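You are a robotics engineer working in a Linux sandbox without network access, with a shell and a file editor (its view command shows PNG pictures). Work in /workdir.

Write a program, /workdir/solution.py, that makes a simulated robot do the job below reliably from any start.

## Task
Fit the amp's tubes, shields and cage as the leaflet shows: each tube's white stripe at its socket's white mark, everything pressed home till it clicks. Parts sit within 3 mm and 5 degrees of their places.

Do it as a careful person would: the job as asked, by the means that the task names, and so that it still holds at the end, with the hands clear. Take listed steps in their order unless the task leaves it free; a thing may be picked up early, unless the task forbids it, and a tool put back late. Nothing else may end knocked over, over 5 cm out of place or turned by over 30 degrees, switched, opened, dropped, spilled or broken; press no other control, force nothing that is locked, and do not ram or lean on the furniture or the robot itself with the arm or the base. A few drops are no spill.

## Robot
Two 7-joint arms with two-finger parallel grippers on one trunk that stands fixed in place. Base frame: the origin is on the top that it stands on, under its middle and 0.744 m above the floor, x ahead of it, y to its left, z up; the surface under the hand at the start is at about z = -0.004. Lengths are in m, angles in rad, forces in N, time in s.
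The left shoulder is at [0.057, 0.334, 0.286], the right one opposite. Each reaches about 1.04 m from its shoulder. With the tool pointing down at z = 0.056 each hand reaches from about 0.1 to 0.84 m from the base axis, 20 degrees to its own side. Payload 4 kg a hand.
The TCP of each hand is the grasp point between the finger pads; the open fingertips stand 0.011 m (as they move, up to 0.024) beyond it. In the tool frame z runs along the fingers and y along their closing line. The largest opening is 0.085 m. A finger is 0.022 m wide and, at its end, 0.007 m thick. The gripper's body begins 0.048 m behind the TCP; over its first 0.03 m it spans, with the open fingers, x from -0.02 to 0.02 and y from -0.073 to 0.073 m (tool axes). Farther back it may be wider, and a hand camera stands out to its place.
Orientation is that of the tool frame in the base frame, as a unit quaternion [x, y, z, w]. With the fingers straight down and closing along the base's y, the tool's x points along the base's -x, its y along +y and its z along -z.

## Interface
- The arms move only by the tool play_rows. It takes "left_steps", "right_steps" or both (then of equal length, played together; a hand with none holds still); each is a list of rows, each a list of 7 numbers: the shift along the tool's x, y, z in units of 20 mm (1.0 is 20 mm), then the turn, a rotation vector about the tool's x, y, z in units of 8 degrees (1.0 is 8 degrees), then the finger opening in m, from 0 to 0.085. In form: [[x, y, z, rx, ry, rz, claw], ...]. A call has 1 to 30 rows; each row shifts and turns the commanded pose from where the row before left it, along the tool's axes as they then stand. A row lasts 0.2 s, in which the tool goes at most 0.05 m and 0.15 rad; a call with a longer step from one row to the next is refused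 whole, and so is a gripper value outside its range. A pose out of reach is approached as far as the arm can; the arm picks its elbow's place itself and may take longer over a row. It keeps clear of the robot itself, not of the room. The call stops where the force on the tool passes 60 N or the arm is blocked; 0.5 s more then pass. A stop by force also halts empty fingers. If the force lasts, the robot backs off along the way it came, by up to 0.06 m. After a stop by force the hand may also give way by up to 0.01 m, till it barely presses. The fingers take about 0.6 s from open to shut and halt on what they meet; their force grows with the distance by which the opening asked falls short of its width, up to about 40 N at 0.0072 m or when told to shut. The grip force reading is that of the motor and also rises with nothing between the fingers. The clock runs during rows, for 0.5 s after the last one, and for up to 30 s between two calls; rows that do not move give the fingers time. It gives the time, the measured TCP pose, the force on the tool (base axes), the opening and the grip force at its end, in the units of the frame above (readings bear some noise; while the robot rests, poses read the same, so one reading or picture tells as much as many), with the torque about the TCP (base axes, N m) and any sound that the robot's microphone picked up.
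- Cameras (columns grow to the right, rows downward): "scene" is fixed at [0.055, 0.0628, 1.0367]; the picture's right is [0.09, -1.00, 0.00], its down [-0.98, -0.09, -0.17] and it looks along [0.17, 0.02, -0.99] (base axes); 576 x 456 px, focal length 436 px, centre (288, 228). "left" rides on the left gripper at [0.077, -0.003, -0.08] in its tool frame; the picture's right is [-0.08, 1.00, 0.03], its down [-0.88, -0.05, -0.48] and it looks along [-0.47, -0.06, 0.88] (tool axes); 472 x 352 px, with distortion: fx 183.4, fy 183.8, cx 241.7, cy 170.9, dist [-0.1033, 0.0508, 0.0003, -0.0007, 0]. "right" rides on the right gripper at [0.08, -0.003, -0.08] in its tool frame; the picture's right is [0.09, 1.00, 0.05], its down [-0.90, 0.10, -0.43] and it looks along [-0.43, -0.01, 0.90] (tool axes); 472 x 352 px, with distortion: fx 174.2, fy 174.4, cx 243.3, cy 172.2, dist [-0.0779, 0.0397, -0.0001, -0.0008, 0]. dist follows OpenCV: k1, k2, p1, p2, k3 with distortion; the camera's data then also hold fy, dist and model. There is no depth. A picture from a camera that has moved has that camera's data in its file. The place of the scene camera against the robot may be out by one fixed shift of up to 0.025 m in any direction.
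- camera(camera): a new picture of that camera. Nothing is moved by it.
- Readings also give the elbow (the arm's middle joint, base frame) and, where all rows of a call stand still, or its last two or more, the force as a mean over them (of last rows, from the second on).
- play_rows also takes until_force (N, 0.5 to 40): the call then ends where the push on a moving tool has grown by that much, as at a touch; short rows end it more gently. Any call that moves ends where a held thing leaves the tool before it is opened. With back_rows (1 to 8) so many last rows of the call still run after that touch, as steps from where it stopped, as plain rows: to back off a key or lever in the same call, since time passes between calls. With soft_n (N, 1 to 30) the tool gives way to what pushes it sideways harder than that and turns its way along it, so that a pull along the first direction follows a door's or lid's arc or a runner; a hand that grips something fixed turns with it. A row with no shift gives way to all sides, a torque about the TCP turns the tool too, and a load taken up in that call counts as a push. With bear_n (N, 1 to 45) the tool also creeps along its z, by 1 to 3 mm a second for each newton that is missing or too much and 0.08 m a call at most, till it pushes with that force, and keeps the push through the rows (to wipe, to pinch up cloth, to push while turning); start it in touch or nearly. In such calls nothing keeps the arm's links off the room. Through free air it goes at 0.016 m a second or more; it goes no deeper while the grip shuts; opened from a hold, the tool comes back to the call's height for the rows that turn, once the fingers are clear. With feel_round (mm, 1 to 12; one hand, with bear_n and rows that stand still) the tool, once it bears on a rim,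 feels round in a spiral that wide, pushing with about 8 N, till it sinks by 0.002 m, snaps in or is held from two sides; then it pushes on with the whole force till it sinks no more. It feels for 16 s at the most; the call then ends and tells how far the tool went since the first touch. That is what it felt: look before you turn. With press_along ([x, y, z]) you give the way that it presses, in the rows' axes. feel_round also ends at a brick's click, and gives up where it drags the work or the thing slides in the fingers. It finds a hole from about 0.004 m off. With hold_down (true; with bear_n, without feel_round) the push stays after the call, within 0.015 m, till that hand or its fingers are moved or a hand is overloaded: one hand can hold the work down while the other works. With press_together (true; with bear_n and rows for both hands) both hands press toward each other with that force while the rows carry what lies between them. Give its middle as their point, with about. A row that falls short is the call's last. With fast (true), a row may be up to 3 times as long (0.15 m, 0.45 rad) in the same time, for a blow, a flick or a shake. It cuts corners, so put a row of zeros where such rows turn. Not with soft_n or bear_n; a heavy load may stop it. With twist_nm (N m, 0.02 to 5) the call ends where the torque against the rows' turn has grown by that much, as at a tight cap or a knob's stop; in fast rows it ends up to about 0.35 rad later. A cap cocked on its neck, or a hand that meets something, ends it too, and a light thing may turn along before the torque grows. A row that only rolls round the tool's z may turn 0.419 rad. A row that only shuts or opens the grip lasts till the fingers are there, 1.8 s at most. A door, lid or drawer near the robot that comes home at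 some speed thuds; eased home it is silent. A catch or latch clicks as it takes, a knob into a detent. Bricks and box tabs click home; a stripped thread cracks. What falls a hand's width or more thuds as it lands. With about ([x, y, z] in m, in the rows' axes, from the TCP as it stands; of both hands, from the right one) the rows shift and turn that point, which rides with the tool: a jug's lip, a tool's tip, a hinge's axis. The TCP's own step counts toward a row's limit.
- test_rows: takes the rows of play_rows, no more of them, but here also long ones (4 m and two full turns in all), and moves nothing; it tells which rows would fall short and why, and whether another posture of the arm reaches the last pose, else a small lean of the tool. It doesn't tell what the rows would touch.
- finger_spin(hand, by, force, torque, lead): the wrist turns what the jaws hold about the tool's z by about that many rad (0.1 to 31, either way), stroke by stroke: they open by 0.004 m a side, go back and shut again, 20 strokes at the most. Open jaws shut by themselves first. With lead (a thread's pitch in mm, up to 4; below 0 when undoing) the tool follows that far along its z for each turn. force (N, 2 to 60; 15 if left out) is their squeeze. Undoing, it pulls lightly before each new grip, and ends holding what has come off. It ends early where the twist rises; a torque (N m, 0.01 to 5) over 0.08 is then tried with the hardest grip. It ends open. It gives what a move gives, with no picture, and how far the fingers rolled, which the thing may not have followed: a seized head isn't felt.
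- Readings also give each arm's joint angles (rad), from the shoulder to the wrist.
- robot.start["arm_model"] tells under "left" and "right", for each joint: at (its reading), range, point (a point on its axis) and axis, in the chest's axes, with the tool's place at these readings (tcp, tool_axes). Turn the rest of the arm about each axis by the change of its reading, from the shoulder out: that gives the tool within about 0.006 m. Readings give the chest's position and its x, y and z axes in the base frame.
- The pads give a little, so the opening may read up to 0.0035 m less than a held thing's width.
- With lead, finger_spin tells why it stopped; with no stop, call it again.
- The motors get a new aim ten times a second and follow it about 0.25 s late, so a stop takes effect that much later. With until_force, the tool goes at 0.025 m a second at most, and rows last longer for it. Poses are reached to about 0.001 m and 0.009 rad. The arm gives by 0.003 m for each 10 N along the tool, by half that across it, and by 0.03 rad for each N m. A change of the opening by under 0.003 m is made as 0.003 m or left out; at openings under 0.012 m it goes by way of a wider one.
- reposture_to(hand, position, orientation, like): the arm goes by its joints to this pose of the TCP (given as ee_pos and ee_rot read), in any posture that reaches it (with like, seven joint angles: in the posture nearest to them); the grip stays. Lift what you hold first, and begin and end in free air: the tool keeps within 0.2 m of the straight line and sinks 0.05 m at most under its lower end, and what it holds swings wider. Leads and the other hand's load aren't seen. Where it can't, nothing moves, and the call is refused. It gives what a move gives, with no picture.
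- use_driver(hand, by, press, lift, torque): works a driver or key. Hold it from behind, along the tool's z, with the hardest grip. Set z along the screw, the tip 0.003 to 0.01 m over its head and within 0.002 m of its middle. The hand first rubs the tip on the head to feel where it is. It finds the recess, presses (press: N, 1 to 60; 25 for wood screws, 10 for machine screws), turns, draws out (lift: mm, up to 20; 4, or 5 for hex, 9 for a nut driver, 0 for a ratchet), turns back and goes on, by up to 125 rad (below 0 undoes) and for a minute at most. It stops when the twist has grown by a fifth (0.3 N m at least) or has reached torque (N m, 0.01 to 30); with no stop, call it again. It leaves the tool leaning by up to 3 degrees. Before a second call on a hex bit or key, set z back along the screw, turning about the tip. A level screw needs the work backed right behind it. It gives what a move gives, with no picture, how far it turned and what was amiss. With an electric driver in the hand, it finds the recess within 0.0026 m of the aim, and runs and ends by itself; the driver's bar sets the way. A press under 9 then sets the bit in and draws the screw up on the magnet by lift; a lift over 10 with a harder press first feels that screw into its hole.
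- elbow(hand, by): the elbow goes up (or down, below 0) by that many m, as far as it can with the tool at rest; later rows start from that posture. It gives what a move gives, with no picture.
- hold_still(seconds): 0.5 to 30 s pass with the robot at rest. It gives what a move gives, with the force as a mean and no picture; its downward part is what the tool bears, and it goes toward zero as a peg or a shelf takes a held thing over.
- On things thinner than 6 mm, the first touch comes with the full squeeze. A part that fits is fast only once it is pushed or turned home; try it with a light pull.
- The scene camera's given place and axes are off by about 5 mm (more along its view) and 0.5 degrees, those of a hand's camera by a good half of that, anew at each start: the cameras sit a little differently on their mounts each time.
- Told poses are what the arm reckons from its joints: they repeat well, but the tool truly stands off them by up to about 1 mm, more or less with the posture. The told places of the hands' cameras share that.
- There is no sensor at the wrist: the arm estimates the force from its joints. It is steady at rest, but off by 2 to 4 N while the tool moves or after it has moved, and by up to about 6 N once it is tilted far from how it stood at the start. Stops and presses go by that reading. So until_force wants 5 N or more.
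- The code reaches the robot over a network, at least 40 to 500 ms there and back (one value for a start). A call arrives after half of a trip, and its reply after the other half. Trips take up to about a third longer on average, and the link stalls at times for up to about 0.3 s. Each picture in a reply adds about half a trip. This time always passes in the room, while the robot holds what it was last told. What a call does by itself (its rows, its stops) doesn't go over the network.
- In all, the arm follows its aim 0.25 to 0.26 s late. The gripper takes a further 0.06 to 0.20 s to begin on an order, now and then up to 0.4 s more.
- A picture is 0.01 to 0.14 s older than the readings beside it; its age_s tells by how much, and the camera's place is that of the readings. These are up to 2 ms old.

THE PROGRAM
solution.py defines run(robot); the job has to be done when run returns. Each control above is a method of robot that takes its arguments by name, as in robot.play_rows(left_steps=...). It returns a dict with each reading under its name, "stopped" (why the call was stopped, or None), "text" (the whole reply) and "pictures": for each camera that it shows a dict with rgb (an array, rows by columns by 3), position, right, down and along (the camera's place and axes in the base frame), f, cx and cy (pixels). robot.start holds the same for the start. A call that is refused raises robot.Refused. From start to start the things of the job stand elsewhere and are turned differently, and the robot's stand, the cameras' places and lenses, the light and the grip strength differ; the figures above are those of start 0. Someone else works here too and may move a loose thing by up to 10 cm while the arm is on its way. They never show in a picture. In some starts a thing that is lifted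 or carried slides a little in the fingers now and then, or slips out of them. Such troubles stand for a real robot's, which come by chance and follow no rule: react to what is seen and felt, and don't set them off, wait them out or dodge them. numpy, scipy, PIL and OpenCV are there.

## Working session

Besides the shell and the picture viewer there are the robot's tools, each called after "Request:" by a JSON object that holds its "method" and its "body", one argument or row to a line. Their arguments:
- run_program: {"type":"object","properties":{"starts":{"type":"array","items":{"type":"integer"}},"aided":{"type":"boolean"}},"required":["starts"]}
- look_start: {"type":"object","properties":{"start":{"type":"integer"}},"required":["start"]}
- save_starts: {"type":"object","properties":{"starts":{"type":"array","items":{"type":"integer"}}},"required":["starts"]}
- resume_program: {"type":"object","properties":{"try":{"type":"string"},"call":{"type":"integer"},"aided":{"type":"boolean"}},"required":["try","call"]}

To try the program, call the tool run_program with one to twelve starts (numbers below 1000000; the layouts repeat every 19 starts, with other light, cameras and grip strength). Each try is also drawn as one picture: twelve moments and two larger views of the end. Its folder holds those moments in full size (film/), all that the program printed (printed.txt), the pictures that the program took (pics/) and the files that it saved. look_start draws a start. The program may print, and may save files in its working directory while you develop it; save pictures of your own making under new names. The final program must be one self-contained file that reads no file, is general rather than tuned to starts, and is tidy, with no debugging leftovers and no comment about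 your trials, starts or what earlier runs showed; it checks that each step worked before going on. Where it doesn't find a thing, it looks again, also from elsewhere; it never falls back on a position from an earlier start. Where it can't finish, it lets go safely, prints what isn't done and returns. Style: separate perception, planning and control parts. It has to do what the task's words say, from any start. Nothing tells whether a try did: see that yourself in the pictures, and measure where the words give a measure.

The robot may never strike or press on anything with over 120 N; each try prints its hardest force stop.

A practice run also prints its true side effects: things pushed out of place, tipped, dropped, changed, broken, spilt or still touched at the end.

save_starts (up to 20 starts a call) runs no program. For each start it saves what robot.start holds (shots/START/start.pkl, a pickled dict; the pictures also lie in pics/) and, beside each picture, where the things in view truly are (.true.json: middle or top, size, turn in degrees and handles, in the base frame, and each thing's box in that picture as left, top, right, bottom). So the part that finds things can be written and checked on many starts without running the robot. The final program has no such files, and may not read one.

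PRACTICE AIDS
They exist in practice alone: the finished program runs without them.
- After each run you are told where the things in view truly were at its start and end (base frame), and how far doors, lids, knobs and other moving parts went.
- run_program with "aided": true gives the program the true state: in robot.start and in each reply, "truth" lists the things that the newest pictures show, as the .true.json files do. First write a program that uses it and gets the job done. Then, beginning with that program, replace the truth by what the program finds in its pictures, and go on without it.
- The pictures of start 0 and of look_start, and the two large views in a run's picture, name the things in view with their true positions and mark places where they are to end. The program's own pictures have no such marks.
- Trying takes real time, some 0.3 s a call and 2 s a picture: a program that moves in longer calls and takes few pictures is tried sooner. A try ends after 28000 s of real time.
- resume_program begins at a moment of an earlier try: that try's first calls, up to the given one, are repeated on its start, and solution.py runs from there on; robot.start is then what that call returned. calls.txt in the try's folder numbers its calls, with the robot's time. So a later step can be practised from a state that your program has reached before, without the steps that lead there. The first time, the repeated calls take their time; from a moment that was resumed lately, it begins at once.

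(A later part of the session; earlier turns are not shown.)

Request:
{"method": "save_starts", "body": {
  "starts": [70,71,75,76,77,79]
}}

```text
shots/70: start.pkl, pics/000_scene.true.json, pics/000_right.true.json, pics/000_left.true.json
shots/71: start.pkl, pics/000_scene.true.json, pics/000_right.true.json, pics/000_left.true.json
shots/75: start.pkl, pics/000_scene.true.json, pics/000_right.true.json, pics/000_left.true.json
shots/76: start.pkl, pics/000_scene.true.json, pics/000_right.true.json, pics/000_left.true.json
shots/77: start.pkl, pics/000_scene.true.json, pics/000_right.true.json, pics/000_left.true.json
shots/79: start.pkl, pics/000_scene.true.json, pics/000_right.true.json, pics/000_left.true.json
```

```bash
cd /workdir && ls && ls src dev && wc -l src/* && cat dev/mk.sh && cat dev/rep.py
```

```text
__pycache__
dev
pics
runs
shots
solution.py
src
start0
v
dev:
__pycache__
bench_0.pkl
bench_1.pkl
bench_10.pkl
bench_11.pkl
bench_12.pkl
bench_13.pkl
bench_14.pkl
bench_15.pkl
bench_16.pkl
bench_17.pkl
bench_18.pkl
bench_2.pkl
bench_20.pkl
bench_22.pkl
bench_28.pkl
bench_3.pkl
bench_4.pkl
bench_5.pkl
bench_6.pkl
bench_7.pkl
bench_8.pkl
bench_9.pkl
cal.pkl
dir.pkl
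dir2.pkl
e1.py
e2.py
e3.py
ends2.pkl
exp_base.py
extra_drop.py
extra_x.py
final.py
final_033.py
fit.txt
fits.pkl
flats.pkl
harness.py
lg.sh
m1.py
m10.py
m11.py
m12.py
m13.py
m14.py
m15.py
m16.py
m17.py
m2.py
m3.py
m4.py
m5.py
m6.py
m7.py
m8.py
m9.py
mk.sh
mkbench.py
mont.py
names.py
pics.py
plans.pkl
refs.pkl
rep.py
s1.py
s2.py
s3.py
s4.py
s5.py
seq.py
sheet.py
sol.py
stripes.pkl
sur.pkl
surveys.py
t_arm.py
t_cal.py
t_dir.py
t_dir2.py
t_ends.py
t_ends2.py
t_ends3.py
t_ex.py
t_ex2.py
t_fit.py
t_flip.py
t_follow.py
t_hover.py
t_job_old.py
t_leaf.py
t_load.py
t_load2.py
t_meet.py
t_offer.py
t_pick.py
t_rate.py
t_ref.py
t_show.py
t_sing.py
t_slide.py
t_spot.py
t_stand.py
t_stripe.py
t_stripe2.py
t_stripe3.py
t_stripe4.py
t_stripe5.py
t_sur.py
t_watch.py
t_yaw.py
util.py
x_shove.py
yaw.pkl

src:
a_head.py
b_kit.py
c_view.py
cc_edges.py
d_amp.py
e_parts.py
f_bench.py
g_held.py
m_arm.py
n_world.py
p_grasp.py
q_shove.py
r_body.py
s_scout.py
t_hands.py
u_job.py
   145 src/a_head.py
   141 src/b_kit.py
   150 src/c_view.py
   158 src/cc_edges.py
   105 src/d_amp.py
   211 src/e_parts.py
   333 src/f_bench.py
   132 src/g_held.py
   106 src/m_arm.py
   279 src/n_world.py
   272 src/p_grasp.py
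   126 src/q_shove.py
   141 src/r_body.py
   187 src/s_scout.py
   383 src/t_hands.py
    86 src/u_job.py
  2955 total
#!/bin/bash
# dev build: dev/sol.py = all sources; solution.py = harness. optional arg: checkpoint to resume from
cd /workdir; for f in src/*.py; do cat $f; echo; echo; done > dev/sol.py; python3 -m py_compile dev/sol.py
if [ -n "$1" ]; then sed "s|^RESUME=None|RESUME='/workdir/$1'|" dev/harness.py > solution.py; else cp dev/harness.py solution.py; fi
def rep(f,*pairs):
    p='/workdir/src/'+f+'.py'; s=open(p).read()
    for a,b in zip(pairs[::2],pairs[1::2]):
        assert s.count(a)==1,(f,s.count(a),a); s=s.replace(a,b)
    open(p,'w').write(s)
def between(f,a,b,new):
    p='/workdir/src/'+f+'.py'; s=open(p).read(); i=s.index(a); j=s.index(b,i+1) if b else len(s)
    open(p,'w').write(s[:i]+new+s[j:])
```

```bash
cd /workdir && cat src/t_hands.py
```

```text
# ======================================================================================
# Control: handling the parts
# ======================================================================================

EASY_GRASP = 2.5
SLIDE, SAFE_ROLL = 0.001, np.radians(4.5)
SPOTS = np.vstack([np.zeros(3), 0.0012 * heading(angles_to(360, 60)),
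                   np.zeros(3), 0.0023 * heading(angles_to(360, 36))])


class Handler:
    """Picks, passes and seats one part at a time.

    `held` is given in the tool frame of `hand`; `sight` is that hand's view of it when it was last measured.
    `has_slid` tells if it slid since it was inspected. After `patience` more setbacks it is put down and taken anew.
    """

    def __init__(self, body, scout):
        self.body, self.scout = body, scout
        self.hand = self.held = self.sight = None
        self.holder_shift, self.has_slid, self.patience = np.zeros(3), False, 0

    def hold(self, hand, part):
        if hand != self.hand:
            self.sight, self.patience = None, 5 if hand and is_top_hold(part) else 3
        self.hand, self.held = hand, part
        self.body.loads = {name: part_balls(part) if name == hand else NO_BALLS for name in HANDS}

    def let_go(self, play):
        """Opens the holding hand a little and draws it back along its fingers."""
        body, hand = self.body, self.hand
        body.grip(hand, body.width(hand) + play)
        self.hold(None, None)
        body.back_off(hand)

    def reach_in(self, hand, grasp):
        """Moves the open jaws from the approach round a thing and shuts them; backs out if that fails."""
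        body = self.body
        stopped = (body.glide(hand, grasp.approach)
                   or body.glide(hand, grasp.tool @ pose(EZ * -0.05))
                   or body.glide(hand, grasp.tool, 0.004, until_force=9))
        short = -(inverse(grasp.tool) @ body.tool(hand))[2, 3]
        note("reach", hand=hand, stopped=stopped, short=short, force=body.force(hand))  # DEV
        if not stopped or short < 0.005:
            width = body.grip(hand, 0)
            note("shut", hand=hand, width=width, expected=grasp.width, force=body.force(hand))  # DEV
            if max(grasp.width - 0.0045, EMPTY) < width < grasp.width + 0.004:
                return
        body.grip(hand, grasp.opening)
        body.glide(hand, grasp.approach, 0.012)
        raise Setback(f"the {hand} hand did not get its grip")

    # ---- from the bench

    def grasp_for(self, part):
        return plan_grasp(grasps_of(part), self.body.stances(hands_for(part.middle)), self.scout.solids(part, 0))

    def go_to(self, grasp):
        self.scout.park(other(grasp.hand))
        self.body.grip(grasp.hand, grasp.opening)
        self.scout.travel(grasp.hand, grasp.approach, grasp.posture)

    def pick(self, kind):
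        """Lifts the handiest loose part of a kind, after making room round it if need be."""
        body, scout = self.body, self.scout
        choices = {part: self.grasp_for(part) for part in scout.bench.loose if part.kind is kind}
        if not choices:
            raise Setback(f"no {kind.name} is in sight")
        part = min(choices, key=lambda p: (choices[p].cost if choices[p] else 9) - 3 * p.score)
        for shoves in range(5):
            scout.examine(part)
            grasp = self.grasp_for(part)
            note("grasp", grasp=grasp, cost=grasp and grasp.cost, bench=scout.bench, part=part)  # DEV
            if grasp is not None and grasp.cost < EASY_GRASP + 0.4 * shoves:
                break
            shove = plan_shove(part, scout.bench, body.stances(hands_for(part.middle)), self.holder_shift)
            if shove is None:
                break
            self.shove(shove)
            grasp = None
        if grasp is None:
            raise Setback(f"there is no room to grasp the {kind.name}")
        self.go_to(grasp)
        scout.confirm(part, grasp.hand)
        self.reach_in(grasp.hand, grasp)
        scout.bench.loose.remove(part)
        self.hold(grasp.hand, part.moved(inverse(body.aims[grasp.hand])))
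        if stopped := body.glide(grasp.hand, pose(EZ * scout.bench.headroom(part)) @ grasp.tool, 0.012):
            raise Setback(f"lifting the {kind.name} was stopped: {stopped}")

    def shove(self, shove):
        """Slides the holder in the jaws, or a part under the fingertips."""
        body, bench, grasp, hand = self.body, self.scout.bench, shove.grasp, shove.grasp.hand
        self.go_to(grasp)
        if shove.part is None:
            self.reach_in(hand, grasp)
        else:
            self.scout.confirm(shove.part, hand)
            body.glide(hand, pose(EZ * 0.012) @ grasp.tool, 0.012)
            touched = body.glide(hand, pose(EZ * -0.012) @ grasp.tool, 0.002, until_force=6)
            note("touch", stopped=touched, height=body.tool(hand)[2, 3] - grasp.tool[2, 3], force=body.force(hand))  # DEV
            if not touched:
                body.back_off(hand)
                raise Setback(f"the fingertips missed the {shove.part.kind.name}")
            body.shift(hand, EZ * -0.003)
        start, aim = body.tool(hand), body.aims[hand]
        stations = [aim] + [motion @ aim for motion in shove.motions]
        stopped = (  # DEV
        body.play(hand, [step for a, b in zip(stations, stations[1:]) for step in interpolate(a, b, 0.004, 0.05)],
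                  until_force=22)
        )  # DEV
        motion = on_level(body.tool(hand) @ inverse(start), start[:3, 3])
        note("shove", what=shove.part and shove.part.kind.name, plan=shove.shift, stopped=stopped, force=body.force(hand), went=body.tool(hand)[:3, 3] - start[:3, 3], views=[body.picture(hand)])  # DEV
        if shove.part is None:
            body.grip(hand, grasp.opening)
            self.holder_shift += carry(motion, bench.holder[:3, 3]) - bench.holder[:3, 3] + rotvec(motion[:3, :3])
            bench.move_holder(motion)
        else:
            body.shift(hand, EZ * 0.018, 0.004)
            shove.part.frame = motion @ shove.part.frame
        body.back_off(hand)

    # ---- between the hands

    def hand_over(self):
        """Passes the held part to the other hand, which takes it by its free end."""
        body, scout, giver, taker = self.body, self.scout, self.hand, other(self.hand)
        self.sight = None
        scout.park(taker)
        body.grip(taker, OPEN)
        offers = partial(plan_handovers, self.held, body.stance(giver), body.stance(taker), scout.solids(),
                         scout.bench.amp.bench)
        if (offer := body.choose(chain(offers((0.07, -0.07)), offers((0,))))) is None:
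            raise Setback("the hands find no place to meet")
        scout.travel(giver, *offer)
        part = self.held.moved(body.tool(giver))
        way_in = receiving_grasps(part, body.tool(giver))[0].tool[:3, 2]
        round_axis = axes_from(-way_in, body.tool(giver)[:3, 2]) * (0.24 if part.kind is CAGE else 0.17)
        views = []
        for sign in (1, -1):
            bearings = np.radians(grid((35, 50, 65), (60 * sign, 90 * sign, 30 * sign)))
            views += scout.look(taker, part.middle, [round_axis @ bearing(around, up) for up, around in bearings])
        self.refit_held(views + [body.picture(giver)])
        part = self.held.moved(body.tool(giver))
        grasp = plan_receipt(part, body.stance(giver), body.stance(taker), scout.solids())
        if grasp is None:
            raise Setback(f"the {taker} hand can't get at the {part.kind.name}")
        scout.travel(taker, grasp.approach, grasp.posture)
        self.refit_held(views + [body.picture(hand) for hand in HANDS])
        offered = self.held.moved(body.tool(giver))
        body.grip(taker, grasp.opening)
        self.reach_in(taker, grasp.moved(offered.frame @ inverse(part.frame)))
        self.let_go(0.018)
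        self.hold(taker, offered.moved(inverse(body.aims[taker])))
        scout.park(giver)

    def regrip(self):
        """Takes the held tube anew, by its flats, while the other hand holds it."""
        self.hand_over()
        self.hand_over()
        self.inspect()

    def refit_held(self, views, least=SEEN_HELD):
        """Measures anew how the part is held. Gives the views in the holding hand's frame."""
        raw = views  # DEV
        before, views = self.held, [view.seen_from(self.hand) for view in views]
        found = find_held(before, views)
        note("offer" if least == SEEN_HELD else "turned", hand=self.hand, part=self.held, found=found, views=raw, score=found.score, shift=found.middle - self.held.middle, both=DEBUG["held"])  # DEV
        if found.score < least:
            raise Setback(f"the {found.kind.name} is not seen in the hand")
        self.hold(self.hand, found)
        if found.axis @ before.axis < 0.9:
            raise Setback(f"the {found.kind.name} has swung round in the fingers")
        note("ends", value=top_evidence(found, views), both=DEBUG["ends"]) if found.kind is SHIELD else None  # DEV
        if found.kind is SHIELD and top_evidence(found, views) < -0.15:
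            self.patience = 0
            raise Setback("the shield is held by the wrong end")
        return views

    def inspect(self):
        """Turns the held part before the other hand's camera to measure how it is held.

        Tells if it can be trusted to keep its turn between the pads.
        """
        body, scout, hand, watcher = self.body, self.scout, self.hand, other(self.hand)
        kind = self.held.kind
        scout.park(watcher)
        body.grip(watcher, OPEN)
        showing = body.choose(plan_showings(self.held, body.stance(hand), body.stance(watcher), scout.solids(),
                                            scout.bench.amp.bench))
        if showing is None:
            raise Setback(f"there is no room to look at the {kind.name}")
        (tool, posture), viewpoint = showing
        scout.travel(hand, tool, posture)
        scout.travel(watcher, *viewpoint)
        sight, views = body.picture(hand).seen_from(hand), []
        for angle in angles_to(360, 40 if kind.is_tube else 60):
            body.roll(hand, tool, posture, -np.copysign(angle, posture[6]))
            views.append(body.picture(watcher))
        views = self.refit_held(views, FOUND)
        stripe = stripe_angle(self.held, [steadied(self.held, view) for view in views]) if kind.is_tube else 0.0
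        note("inspect", hand=hand, part=self.held, foot=self.held.frame[:3, 3], axis=self.held.axis, stripe=stripe, ev=DEBUG.get("stripe"), at=tool[:3, 3], drift=np.abs(body.posture(hand) - posture)[:6].max())  # DEV
        if stripe is None:
            raise Setback(f"the stripe of the {kind.name} is not seen")
        found = fit_part(self.held, [slide(EZ * 0.004)], views + [sight] * 2, (), (1.0, 0.5, 0.25)).spun(stripe)
        may_roll = off_flats(found) if kind.is_tube else 0.0
        note("flats", off=np.degrees(may_roll), stripes=DEBUG.get("stripes")) if kind.is_tube else None  # DEV
        self.hold(hand, found.spun(np.clip(may_roll, -SAFE_ROLL, SAFE_ROLL) / 2))
        self.sight, self.has_slid = sight, False
        scout.park(watcher)
        return abs(may_roll) < SAFE_ROLL

    def slid(self, view):
        slid = slid_by(self.held, self.sight, view.seen_from(self.hand))  # DEV
        note("hold", part=self.held, hand=self.hand, views=[view], slid=slid, match=DEBUG["slid"].max())  # DEV
        return slid_by(self.held, self.sight, view.seen_from(self.hand))

    def check_hold(self):
        """Makes sure that the part is still held as it was measured."""
        if abs(self.slid(self.body.picture(self.hand))) > SLIDE or self.body.width(self.hand) < self.held.radius:
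            self.has_slid = True
            raise Setback(f"the {self.held.kind.name} has slid in the fingers")

    # ---- onto the amp

    def hover(self, seat):
        """Brings the held part over its seat. Gives the tool pose that seats it."""
        body, scout, hand, kind = self.body, self.scout, self.hand, seat.kind
        turns = angles_to(360, {SHIELD: 30, CAGE: 180}.get(kind, 360))
        rise = max(scout.bench.headroom(seat), 0.09)
        placing = plan_placing(self.held, [seat.frame @ spin(angle) for angle in turns], rise,
                               body.mover(hand, scout.solids()))
        if placing is None:
            raise Setback(f"the {hand} arm can't reach the seat of the {kind.name}")
        tool, posture = placing
        scout.travel(hand, pose(EZ * rise) @ tool, posture)
        return tool

    def line_up(self, tool):
        """Has the other hand's camera look once more at a part that hangs above a tool pose. Gives the pose put right.

        The earlier measure is the finer one, and stands unless the part has slid since.
        """
        body, bench, hand, before = self.body, self.scout.bench, self.hand, self.held
        rise, goal = pose(EZ * (body.aims[hand][2, 3] - tool[2, 3])), tool @ before.frame
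        views = self.scout.look_at_load(other(hand), before.moved(body.tool(hand)), body.stance(hand).sweep_to(tool))
        own = body.picture(hand)
        self.has_slid |= self.sight is None or abs(self.slid(own)) > SLIDE
        raw, was = views + [own], self.has_slid  # DEV
        self.sight = self.refit_held(views + [own], FOUND)[-1]
        self.has_slid |= len(views) > 0 and np.linalg.norm(self.held.frame[:2, 3] - before.frame[:2, 3]) > 0.003
        note("lineup", hand=hand, part=before, found=self.held, views=raw, count=len(views), slid=(was, self.has_slid), foot=self.held.frame[:3, 3] - before.frame[:3, 3], tilt=np.degrees(self.held.axis - before.axis)[:2], score=self.held.score, offset=socket_offset(own, bench.amp, len(bench.seated)), goal=Part(before.kind, 1, goal), bench=bench)  # DEV
        if not self.has_slid:
            self.hold(hand, before)
            goal = pose(socket_offset(own, bench.amp, len(bench.seated))) @ goal
        tool = goal @ inverse(self.held.frame)
        body.glide(hand, rise @ tool)
        body.has_clicked = False
        return tool

    def insert(self, seat):
        """Lowers the held part onto its seat, presses it home and lets go."""
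        body, scout, hand, kind = self.body, self.scout, self.hand, seat.kind
        tool = self.line_up(self.hover(seat))
        above, held = body.aims[hand], self.held
        try:
            body.glide(hand, pose(EZ * 0.018) @ tool, 0.005, until_force=7)
            self.check_hold()
            if (tool := self.lower(tool)) is None:
                self.check_hold()
                scout.is_amp_in_doubt = True
                raise Setback(f"the {kind.name} does not go onto its seat")
            force = self.press(hand, tool[2, 3] - 0.0025, 44)
            if not body.has_clicked:
                height = body.tool(hand)[2, 3] - tool[2, 3] - self.slid(body.picture(hand))
                if force < 10 or height > kind.lead_in + 0.002:
                    scout.is_amp_in_doubt = True
                    raise Setback(f"the {kind.name} has missed its seat")
        except Setback:
            if not body.has_clicked:
                body.glide(hand, above, 0.01)
                raise
        regrasp = Grasp(body.aims[hand], body.width(hand) + 0.009, body.width(hand))
        self.let_go(0.009)
        if not body.has_clicked:
            self.press_top(hand, seat)
        if not body.has_clicked:
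            body.grip(hand, regrasp.opening)
            self.reach_in(hand, regrasp)
            self.hold(hand, held)
            body.glide(hand, above, 0.01)
            raise Setback(f"the {kind.name} did not click home")
        scout.bench.seated.append(seat)
        scout.has_part_fallen = False

    def lower(self, tool):
        """Feels the way down to a tool pose, trying spots round it. Gives the pose where the part went in, or None."""
        body, hand, kind = self.body, self.hand, self.held.kind
        limit = kind.lead_in
        for spot in SPOTS:
            aim = pose(spot) @ tool
            body.glide(hand, pose(EZ * (body.aims[hand][2, 3] - tool[2, 3])) @ aim)
            body.glide(hand, pose(EZ * -0.002) @ aim, 0.003, until_force=7)
            height = body.tool(hand)[2, 3] - tool[2, 3]
            note("lower", spot=spot, height=height, force=body.force(hand), click=body.has_clicked, off=body.tool(hand)[:3, 3] - aim[:3, 3])  # DEV
            if body.has_clicked or height < limit:
                return aim
            if height > 0.025:
                self.patience -= 2
                break
            limit = np.clip(height - 0.0025, limit, kind.lead_in + 0.002)
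            body.glide(hand, pose(EZ * (height + 0.004)) @ aim)
        return None

    def press(self, hand, lowest, hardest):
        """Pushes down harder step by step, giving way sideways, until something clicks.

        Then eases off, and gives the hardest push.
        """
        body, pushes = self.body, []
        while len(pushes) < 16:
            force = body.force(hand)
            pushes.append(force[2])
            if body.has_clicked or force[2] > hardest or body.tool(hand)[2, 3] < lowest:
                break
            body.shift(hand, 0.00012 * force * [1, 1, 0] - 0.002 * EZ)
        note("pressed", pushes=np.round(pushes), click=body.has_clicked, force=force, over=body.tool(hand)[2, 3] - lowest)  # DEV
        body.shift(hand, EZ * max(body.tool(hand)[2, 3] - body.aims[hand][2, 3], 0))
        return max(pushes)

    def press_top(self, hand, seat):
        """Presses a part that stands loose on its seat with the fingertips, which can't slip on it."""
        body = self.body
        opening = 2 * seat.kind.top_radius * seat.scale - 0.021
        top = seat.point(EZ * seat.kind.length) + EZ * fingertip(opening)
        tool = pose(top, axes_from(-EZ, body.tool(hand)[:3, 0]))
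        body.grip(hand, opening)
        body.glide(hand, pose(EZ * 0.02) @ tool)
        if body.glide(hand, pose(EZ * -0.008) @ tool, 0.003, until_force=7):
            self.press(hand, top[2] - 0.006, 48)
        body.back_off(hand)

    def put_down(self):
        """Sets the held part down where there is room."""
        body, scout, hand = self.body, self.scout, self.hand
        scout.park(other(hand))
        place = body.choose(plan_put_downs(self.held, scout.bench, body.stance(hand), body.stance(other(hand))))
        if place is None:
            raise Setback(f"there is no room to put the {self.held.kind.name} down")
        tool, posture = place
        note("putdown", hand=hand, at=self.held.moved(tool).middle)  # DEV
        scout.travel(hand, pose(EZ * 0.07) @ tool, posture)
        if not scout.bench.in_holder(self.held.moved(tool)):
            body.glide(hand, pose(EZ * -0.008) @ tool, 0.003, until_force=6)
        else:
            self.stand_in_holder(tool)
        scout.bench.loose.append(self.held.moved(tool))
        self.let_go(0.014)
        body.grip(hand, OPEN)

    def stand_in_holder(self, tool):
        """Lowers the held tube until its pins are in the hole; on the hole's rim it would topple."""
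        body, hand = self.body, self.hand
        tool, above = self.line_up(tool), body.aims[hand]
        if self.lower(tool) is None:
            body.glide(hand, above, 0.01)
            raise Setback(f"the {self.held.kind.name} does not go into the holder")

    def recover(self):
        """After a setback: finds out if the part is still held, and opens the hands that are empty."""
        body = self.body
        self.patience -= 1
        if self.hand is not None and body.grip(self.hand, 0) < EMPTY:
            print(f"The {self.held.kind.name} has slipped out of the {self.hand} hand.")
            self.hold(None, None)
            self.scout.has_part_fallen = True
        if self.hand is None:
            self.scout.is_surveyed = False
        for hand in HANDS:
            if hand != self.hand:
                with suppress(Setback):
                    self.scout.park(hand)
                    body.grip(hand, OPEN)
```

```bash
cd /workdir && cat src/p_grasp.py src/q_shove.py
```

```text
# ======================================================================================
# Planning: grasps, handovers and seats
# ======================================================================================

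OPEN, EMPTY = 0.085, 0.0008
TOP_GRIP = 0.028
CAGE_WALL = 0.003


@dataclass
class Grasp:
    """A tool pose with the jaws' opening before they shut and the width that they should then hold."""
    tool: np.ndarray
    opening: float
    width: float
    cost: float = 0.0
    hand: str = None
    posture: np.ndarray = None

    @property
    def approach(self):
        return self.tool @ pose(EZ * -0.07)

    def moved(self, matrix):
        return replace(self, tool=matrix @ self.tool)


def is_top_hold(part):
    """Whether a part, given in the tool frame, is held by its top."""
    return part.axis[2] < -0.85 and part.middle[2] > PADS[2]


def jaws_at(tips, forward, closing, width):
    """Both tool poses that put the middle between the fingertips at a point."""
    tool = pose(tips - forward * fingertip(width), axes_from(forward, np.cross(closing, forward)))
    return tool, tool @ spin(np.pi)


def top_grasps(part, rolls):
    width = 2 * part.kind.top_radius * part.scale
    tips = carry(part.frame, EZ * (part.length - TOP_GRIP))
    for roll in [0.0] if part.kind is CAGE else rolls:
        for tool in jaws_at(tips, -part.axis, part.frame[:3, :3] @ heading(roll), width):
            for play, cost in ((0.022, 0), (0.01, 0.6)):
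                yield Grasp(tool, width + play, width, cost)


def side_grasps(part):
    """Grasps across a round part that leave its top free for the other hand."""
    down = axes_from(part.axis, -EZ)[:, 0]
    highest = part.length - TOP_GRIP - 0.016
    for height, roll, pitch, depth in grid((0.017, 0.0225, 0.029, 0.046), (0, 12, -12, 24, -24, 36, -36),
                                           (-15, 0, 15, 30, 45, 60), (0.01, 0.007, 0.0045)):
        if height * part.scale > highest:
            continue
        width = 2 * part.scale * (part.kind.radius if height < 0.04 else part.kind.top_radius)
        across = turn(part.axis * np.radians(roll)) @ down
        forward = np.cos(np.radians(pitch)) * across + np.sin(np.radians(pitch)) * part.axis
        cost = abs(roll) / 30 + abs(pitch - 5) / 40 + 20 * abs(height - 0.0225) + 250 * (0.01 - depth)
        for tool in jaws_at(part.point(EZ * height) + depth * forward, forward, np.cross(across, part.axis), width):
            camera_in_way = 0.7 * (tool[:3, 0] @ part.axis > 0)
            for play, tight in ((0.018, 0), (0.009, 0.4), (0.004, 1.2)):
                yield Grasp(tool, width + play, width, cost + camera_in_way + tight)


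def wall_grasps(cage):
    """Pinches of a wall at the cage's open end, the inner finger passing under the next wall's edge."""
    half = cage.corners[1]
    for up, side in ((EX, EY), (-EX, EY), (EY, EX), (-EY, EX)):
        for sign, pitch in grid((-1, 1), np.radians((35, 45, 60, 90))):
            forward, under = np.sin(pitch) * EZ - np.cos(pitch) * up, -np.cos(pitch) * EZ - np.sin(pitch) * up
            corner = up * (half - CAGE_WALL) + sign * side * (half - CAGE_WALL / 2)
            tips = corner + 0.0145 * under + 0.029 * cage.scale * forward
            for tool in jaws_at(tips, forward, side, CAGE_WALL):
                cost = abs(pitch - 0.8) + 0.3 * (tool[:3, 0] @ under < 0)
                yield Grasp(cage.frame @ tool, 0.022, CAGE_WALL, cost)


def grasps_of(part):
    """The grasps of a loose part that come from above."""
    if part.is_standing:
        grasps = top_grasps(part, FLATS[FLATS < np.pi])
    else:
        grasps = wall_grasps(part) if part.kind is CAGE else side_grasps(part)
    return [grasp for grasp in grasps if grasp.tool[2, 2] < -0.45]


def clear_grasps(grasps, solids, camera, motions=(), least=0.0008):
    """The grasps for which the hand has room, also through the motions; the best first."""
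    groups, clear = {}, []
    for grasp in grasps:
        groups.setdefault(grasp.opening, []).append(grasp)
    for opening, group in groups.items():
        tools, balls = np.array([grasp.tool for grasp in group]), hand_balls(opening, camera[:3, 3])
        stages = [tools @ pose(EZ * -back) for back in (-0.001, 0.015, 0.04, 0.07)] + [m @ tools for m in motions]
        gaps = np.full(len(tools), 0.01)
        for stage in stages:
            if (left := gaps > least).any():
                gaps[left] = np.minimum(gaps[left], gap_to_solids(place_balls(stage[left], balls), solids, 0.01))
        clear += [replace(grasp, cost=grasp.cost + 500 * max(0.0035 - gap, 0))
                  for grasp, gap in zip(group, gaps) if gap > least]
    return sorted(clear, key=lambda grasp: grasp.cost)


def reachable(mover, tools, tries=3):
    """The best posture for the first tool pose from which the arm can follow the others, and its effort."""
    postures, efforts = mover.options(tools[0])
    for posture, effort in list(zip(postures, efforts))[:tries]:
        if len(tools) == 1 or mover.follow(posture, tools[1:]) is not None:
            return posture, effort
    return None, np.inf


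def plan_grasp(grasps, stances, solids, motions=(), least=0.0008):
    """The best of the grasps that an arm can reach, lead through the motions and lift; or None.

    Earlier stances are preferred. The other arm is taken to be out of the way.
    """
    best, tried = None, set()
    for rank, (hand, stance) in enumerate(stances.items()):
        clear = clear_grasps(grasps, solids + [s.column() for s in stances.values()], stance.camera, motions, least)
        if not clear:
            break
        mover = Mover(stance, stances[other(hand)], solids, NO_BALLS)
        for grasp in clear:
            if best is not None and grasp.cost + 0.7 * rank > best.cost - 0.3:
                break
            key = (hand, *np.round(grasp.tool[:3, :3], 2).ravel(), *np.round(grasp.tool[:3, 3] / 0.04))
            if key not in tried:
                tried.add(key)
                path = [grasp.approach, grasp.tool] + [motion @ grasp.tool for motion in motions]
                posture, effort = reachable(mover, path + [pose(EZ * 0.07) @ path[-1]])
                cost = grasp.cost + 0.7 * rank + 0.1 * effort
                if posture is not None and (best is None or cost < best.cost):
                    best = replace(grasp, cost=cost, hand=hand, posture=posture)
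    return best


def part_balls(part):
    """Balls that cover a part."""
    if part.kind is CAGE:
        centres, radius = part.point(grid([0], np.linspace(-0.042, 0.042, 4), np.linspace(0.016, 0.09, 4))), 0.033
    else:
        centres, radius = part.point(grid([0], [0], np.linspace(0.01, part.kind.length - 0.01, 5))), part.radius + 0.002
    return np.column_stack([centres, np.full(len(centres), radius)])


def base_grasps(tube):
    """Grasps from above across a tube's base, with the pads on flats."""
    width, ways = 2 * tube.radius, heading(FLATS) @ tube.frame[:3, :3].T
    for across in sorted(ways, key=lambda way: way[2])[:5:2]:
        tips = tube.point(EZ * tube.kind.anchor) + 0.01 * across
        for tool in jaws_at(tips, across, np.cross(across, tube.axis), width):
            yield Grasp(tool, width + 0.018, width, float(tool[:3, 0] @ tube.axis > 0))


def receiving_grasps(part, giver_tool):
    """Grasps of a held part's top, or of its base if the top is taken.

    Jaws that cross the giver's straighten the part and come first.
    """
    if is_top_hold(part.moved(inverse(giver_tool))):
        return list(base_grasps(part))
    closing = part.frame[:3, :3].T @ giver_tool[:3, 1]
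    grasps = top_grasps(part, np.arctan2(closing[1], closing[0]) + np.array([np.pi / 2, 0]))
    return [replace(grasp, cost=abs(grasp.tool[:3, 1] @ giver_tool[:3, 1])) for grasp in grasps if not grasp.cost]


def plan_receipt(part, giver, taker, solids):
    """How the taker gets at the part that the giver holds as it stands, or None."""
    giver_tool = giver.arm.forward(giver.posture)[2][0]
    mover = Mover(replace(taker, width=2 * part.radius + 0.022), replace(giver, load=NO_BALLS), solids)
    found = []
    for grasp in receiving_grasps(part, giver_tool):
        if mover.hand_gaps(np.array([grasp.tool, grasp.approach])).min() > 0.002:
            posture, effort = reachable(mover, [grasp.approach, grasp.tool], 2)
            if posture is not None:
                found.append(replace(grasp, cost=grasp.cost + 0.3 * effort, posture=posture))
    return min(found, key=lambda grasp: grasp.cost, default=None)


def plan_handovers(held, giver, taker, solids, bench_height, swings):
    """Tool poses and postures in which the giver can offer its part: low, and in front of the amp.

    The taker gets at the part also if that swings between the pads by any of the given angles.
    """
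    top_hand, downward = (giver, EX) if is_top_hold(held) else (taker, EZ)
    side, mover, offers = np.sign(top_hand.arm.shoulder[1]), Mover(giver, taker, solids), []
    for x, y, z, azimuth, elevation, roll in grid((0.21, 0.27, 0.33), (-0.16, -0.08, 0), (0.15, 0.21, 0.28),
                                                  (90, 65), (10, 40, 70), (0, 40, -40, 90, -90)):
        axis = bearing(side * np.radians(azimuth), np.radians(elevation))
        axes = axes_from(axis, -EZ) @ turn(EZ * np.radians(roll)) @ axes_from(held.axis, downward).T
        tool = pose([x, side * y, bench_height + z] - axes @ held.middle, axes)
        offers.append((8 * x + 10 * z + abs(roll) / 60 + abs(elevation - 25) / 60, tool))
    gaps = mover.hand_gaps(np.array([tool for _, tool in offers]))
    for _, tool in sorted((offer for offer, gap in zip(offers, gaps) if gap > 0.03), key=lambda offer: offer[0]):
        reach = receiving_grasps(held.moved(tool), tool)[0]
        if not (giver.arm.has_room_for(tool @ pose(EZ * -0.06)) and taker.arm.has_room_for(reach.approach)):
            continue
        body = np.array([(0, 0, -back, 0.075) for back in (0.08, 0.16, 0.24)])
        if gap_to_solids(place_balls(reach.tool, body), solids)[0] < 0.01:
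            continue
        posture, _ = reachable(mover, [tool, tool @ pose(EZ * -0.06)], 2)
        swung = (held.moved(tool @ expm(pivot(PADS, EY * angle))) for angle in swings)
        if (posture is not None and all(plan_receipt(p, replace(giver, posture=posture), taker, solids) for p in swung)
                and mover.route(posture)):
            yield tool, posture


def plan_showings(held, holder, watcher, solids, bench_height):
    """Poses in which the holder can turn its part a full turn before the watcher's camera.

    Yields a tool pose with its posture for each of the two; the holder's last joint is wound back.
    """
    side, mover = np.sign(watcher.arm.shoulder[1]), Mover(holder, watcher, solids)
    distance = {CAGE: 0.21, SHIELD: 0.15}.get(held.kind, 0.125)
    for z, y, x, elevation, azimuth in grid((0.09, 0.14, 0.2), (0.04, -0.03, -0.1), (0.21, 0.27),
                                            (45, 65), (70, 110, 40)):
        foot = np.array([x, side * y, bench_height + z])
        axes = axes_from(bearing(side * np.radians(azimuth), -np.radians(elevation)), EZ)
        tool = pose(foot, axes) @ pose(EZ * -held.frame[2, 3])
        turning = np.array([tool @ spin(angle) for angle in angles_to(360, 30)])
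        postures = [posture for posture in mover.options(tool, 0.03)[0] if posture[5] > 0.6]
        if not postures or mover.hand_gaps(turning).min() < 0.025:
            continue
        posture = np.append(postures[0][:6], np.copysign(2.79, holder.posture[6]))
        tool = tool @ spin(holder.arm.signs[6] * (posture[6] - postures[0][6]))
        wide = mover.hand[mover.hand[:, 3] > 0.0095]
        sweep = np.vstack([replace(holder, posture=posture).balls(), place_balls(turning, wide).reshape(-1, 4)])
        offsets = [(distance + more) * axes @ bearing(np.radians(around), np.radians(ahead))
                   for more, ahead, around in grid((0, 0.025), (0, 15), (0, 35, -35))]
        target = foot - 0.025 * axes[:, 2]
        for view in Mover(watcher, holder, solids, sweep).viewpoints(target, offsets, range(0, 360, 30))[:1]:
            if mover.route(posture) and Mover(watcher, replace(holder, posture=posture), solids).route(view[1]):
                yield (tool, posture), view


def plan_placing(held, frames, rise, mover):
    """The tool pose that puts a held part at one of the frames, and the posture for a rise above it."""
    found = []
    for frame in frames:
        tool = frame @ inverse(held.frame)
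        above = pose(EZ * rise) @ tool
        if mover.hand_gaps(above[None])[0] > 0.003:
            posture, effort = reachable(mover, [above, pose(EZ * -0.012) @ tool])
            if posture is not None:
                found.append((effort, tool, posture))
    return min(found, key=lambda option: option[0])[1:] if found else None


def plan_put_downs(held, bench, stance, partner):
    """Tool poses that rest a held part on a free spot, and the postures above them.

    A part held by its top is stood up, a tube in the holder; any other is laid down.
    """
    amp, upright = bench.amp, is_top_hold(held)
    in_holder = upright and held.kind.is_tube and bench.holder is not None
    spots = grid(np.arange(0.2, 0.5, 0.03), np.arange(-0.39, 0.4, 0.03), [amp.bench])
    spots = carry(bench.holder, amp.scale * HOLDER_HOLES) if in_holder else spots
    level = axes_from(held.axis, -EZ)
    solids = replace(bench, holder=None if in_holder else bench.holder).solids()
    mover = Mover(stance, partner, solids + room(bench, -0.04))
    corners = carry(held.frame, grid(*held.corners.T)) if held.kind is CAGE or upright else None
    for spot in sorted(spots, key=lambda spot: np.linalg.norm(spot - stance.arm.shoulder * [0, 0.7, 0] - 0.3 * EX)):
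        for angle in angles_to(360, 45):
            axes = (turn(EZ * angle) if upright else axes_from(heading(angle), EZ)) @ level.T
            height = held.radius if corners is None else -((corners - held.middle) @ axes[2]).min()
            tool = pose(spot + EZ * height - axes @ held.middle, axes)
            if mover.hand_gaps(tool[None])[0] > 0.008:
                posture, _ = reachable(mover, [pose(EZ * 0.07) @ tool, tool])
                if posture is not None:
                    yield tool, posture
# ======================================================================================
# Planning: making room to grasp a part
# ======================================================================================

HOLDER_LEEWAY = (0.038, np.radians(21))


@dataclass
class Shove:
    """A hand that slides a part, or else the holder, over the bench by a shift (x, y, angle)."""
    part: Part
    grasp: Grasp
    shift: np.ndarray
    motions: np.ndarray


def pressing_holds(part):
    """Fingertips that bear on a lying part from above; a round one they straddle."""
    if part.kind is CAGE:
        top = part.middle + EZ * (np.abs(part.frame[2, :3]) @ part.solid().half)
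        for angle, pitch in grid(angles_to(180, 30), (0, 0.35, -0.35)):
            closing = heading(angle)
            if part.solid().distance(top + 0.042 * closing) < 0.003:
                for tool in jaws_at(top + EZ * 0.011 * abs(np.sin(pitch)), turn(closing * pitch) @ -EZ, closing, 0.07):
                    yield Grasp(tool, 0.07, 0.07, abs(pitch))
        return
    down = axes_from(part.axis, -EZ)[:, 0]
    for height, roll, pitch in grid((0.0225, 0.038, 0.05), (0, 0.2, -0.2, 0.4, -0.4), (0, 0.3, -0.3, 0.6, -0.6)):
        across = turn(part.axis * roll) @ down
        tips = part.point(EZ * height) - across * (0.75 * part.radius + 0.011 * abs(np.sin(pitch)))
        forward, opening = np.cos(pitch) * across + np.sin(pitch) * part.axis, 1.3 * part.radius
        for tool in jaws_at(tips, forward, np.cross(across, part.axis), opening):
            yield Grasp(tool, opening, opening, 3 * abs(roll) + 2 * abs(pitch) + 20 * abs(height - 0.038))


def holder_grasps(holder, scale):
    width = 2 * scale * HOLDER[1, 1]
    for along, pitch in grid(np.linspace(-0.1, 0.1, 11), (0, 0.3, -0.3, 0.55, -0.55)):
        for tool in jaws_at(scale * np.array([along, 0, 0.013]), turn(EY * pitch) @ -EZ, EY, width):
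            yield Grasp(holder @ tool, width + 0.016, width, 6 * abs(along) + abs(pitch))


def free_slides(balls, centre, shifts, solids):
    """Those of the shifts about a centre that run the balls into nothing, each with its motions."""
    stages = shifts[:, None] * np.linspace(0, 1, 9)[:, None]
    motions = np.tile(np.eye(4), stages.shape[:2] + (1, 1))
    motions[..., :3, :3] = turn(stages.reshape(-1, 3) * EZ).reshape(stages.shape + (3,))
    motions[..., :3, 3] = stages * [1, 1, 0] + centre - motions[..., :3, :3] @ centre
    placed = place_balls(motions, balls)
    free = np.ones(len(shifts), bool)
    for solid in solids:
        gaps = gap_to_solids(placed, [solid], 0.01).reshape(stages.shape[:2])
        free &= gaps.min(1) >= min(gaps[0, 0] - 0.0005, 0.006)
    return list(zip(shifts[free], motions[free, 1:]))


def shifts_round(lengths, degrees, along):
    ways = grid(lengths, np.arctan2(along[1], along[0]) + angles_to(360, 22.5), np.radians(degrees))
    return np.unique((ways[:, :1] * heading(ways[:, 1]) + ways[:, 2:] * EZ).round(6), axis=0)


def rim_balls(solid):
    """Small balls along a box's edges."""
    points = carry(solid.frame, np.vstack([box_outline(sign * np.ones(3), -solid.half, solid.half, 0.04)
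                                           for sign in (1, -1)]).reshape(-1, 3))
    return np.unique(np.column_stack([points, np.full(len(points), 0.001)]).round(5), axis=0)


def part_slides(part, solids):
    if part.kind is CAGE:
        balls, degrees = rim_balls(part.solid()), range(-120, 121, 30)
    else:
        balls, degrees = part_balls(part) - [0, 0, 0, 0.002], range(-60, 61, 30)
    shifts = shifts_round((0, 0.015, 0.03, 0.05, 0.08, 0.12, 0.17), degrees, part.axis)
    ends = part.middle + shifts
    in_reach = (ends[:, 0] > min(0.12, part.middle[0])) & (np.abs(ends[:, 1]) < max(0.42, abs(part.middle[1])))
    return free_slides(balls, part.middle, shifts[in_reach & shifts.any(1)], solids)


def holder_slides(bench, part, so_far):
    if bench.holder is None or bench.holder_solids()[0].distance(part.middle) > 0.1:
        return []
    shifts = shifts_round((0, 0.018, 0.036), range(-20, 21, 10), bench.holder[:3, 0])
    total = shifts + so_far
    allowed = (np.hypot(*total.T[:2]) < HOLDER_LEEWAY[0]) & (np.abs(total[:, 2]) < HOLDER_LEEWAY[1]) & shifts.any(1)
    rest = replace(bench, holder=None, loose=[part for part in bench.loose if not bench.in_holder(part)])
    outline = block(bench.holder, *bench.amp.scale * (HOLDER_PAD + [(0, 0, 0.008), (0, 0, 0.012)]))
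    return free_slides(rim_balls(outline), bench.holder[:3, 3], shifts[allowed], room(rest, 0) + rest.solids())


def plan_shove(part, bench, stances, holder_shift):
    """The first step of the least sliding of the holder and of the part that makes it easy to grasp."""
    def cost(shift):
        return 0.8 + 20 * np.hypot(*shift[:2]) + abs(shift[2])

    easy = [grasp.moved(inverse(part.frame)) for grasp in grasps_of(part)
            if grasp.cost < 1.7 and grasp.opening > grasp.width + 0.015]
    easy = list({tuple(grasp.tool[:3, :3].round(2).ravel()): grasp
                 for grasp in sorted(easy, key=lambda grasp: -grasp.cost)}.values())
    index = bench.loose.index(part)
    queue = [(0.0, None, None)] + [(cost(shift), (shift, motions), None)
                                   for shift, motions in holder_slides(bench, part, holder_shift)]
    for _ in range(2500):
        if not queue:
            break
        so_far, holder_slide, part_slide = queue.pop(min(range(len(queue)), key=lambda i: queue[i][0]))
        after = bench if holder_slide is None else bench.with_holder_moved(holder_slide[1][-1])
        moved = after.loose[index]
        solids = room(after, 0) + after.solids(moved)
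        if part_slide is None and abs(moved.axis[2]) < 0.5:
            queue += [(so_far + 0.8 + cost(way[0]), holder_slide, way) for way in part_slides(moved, solids)]
        frame = moved.frame if part_slide is None else part_slide[1][-1] @ moved.frame
        if not so_far or not plan_grasp([grasp.moved(frame) for grasp in easy], stances, solids, least=0.0025):
            continue
        shoves = []
        if holder_slide is not None:
            grasps = list(holder_grasps(bench.holder, bench.amp.scale))
            others = room(bench, 0) + replace(bench, holder=None).solids()
            shoves.append(Shove(None, plan_grasp(grasps, stances, others, holder_slide[1], 0.002), *holder_slide))
        if part_slide is not None:
            holds = list(pressing_holds(moved))
            shoves.append(Shove(part, plan_grasp(holds, stances, solids, part_slide[1]), *part_slide))
        if all(shove.grasp for shove in shoves):
            DEBUG["shoves"] = shoves, _  # DEV
            return shoves[0]
    return None
```

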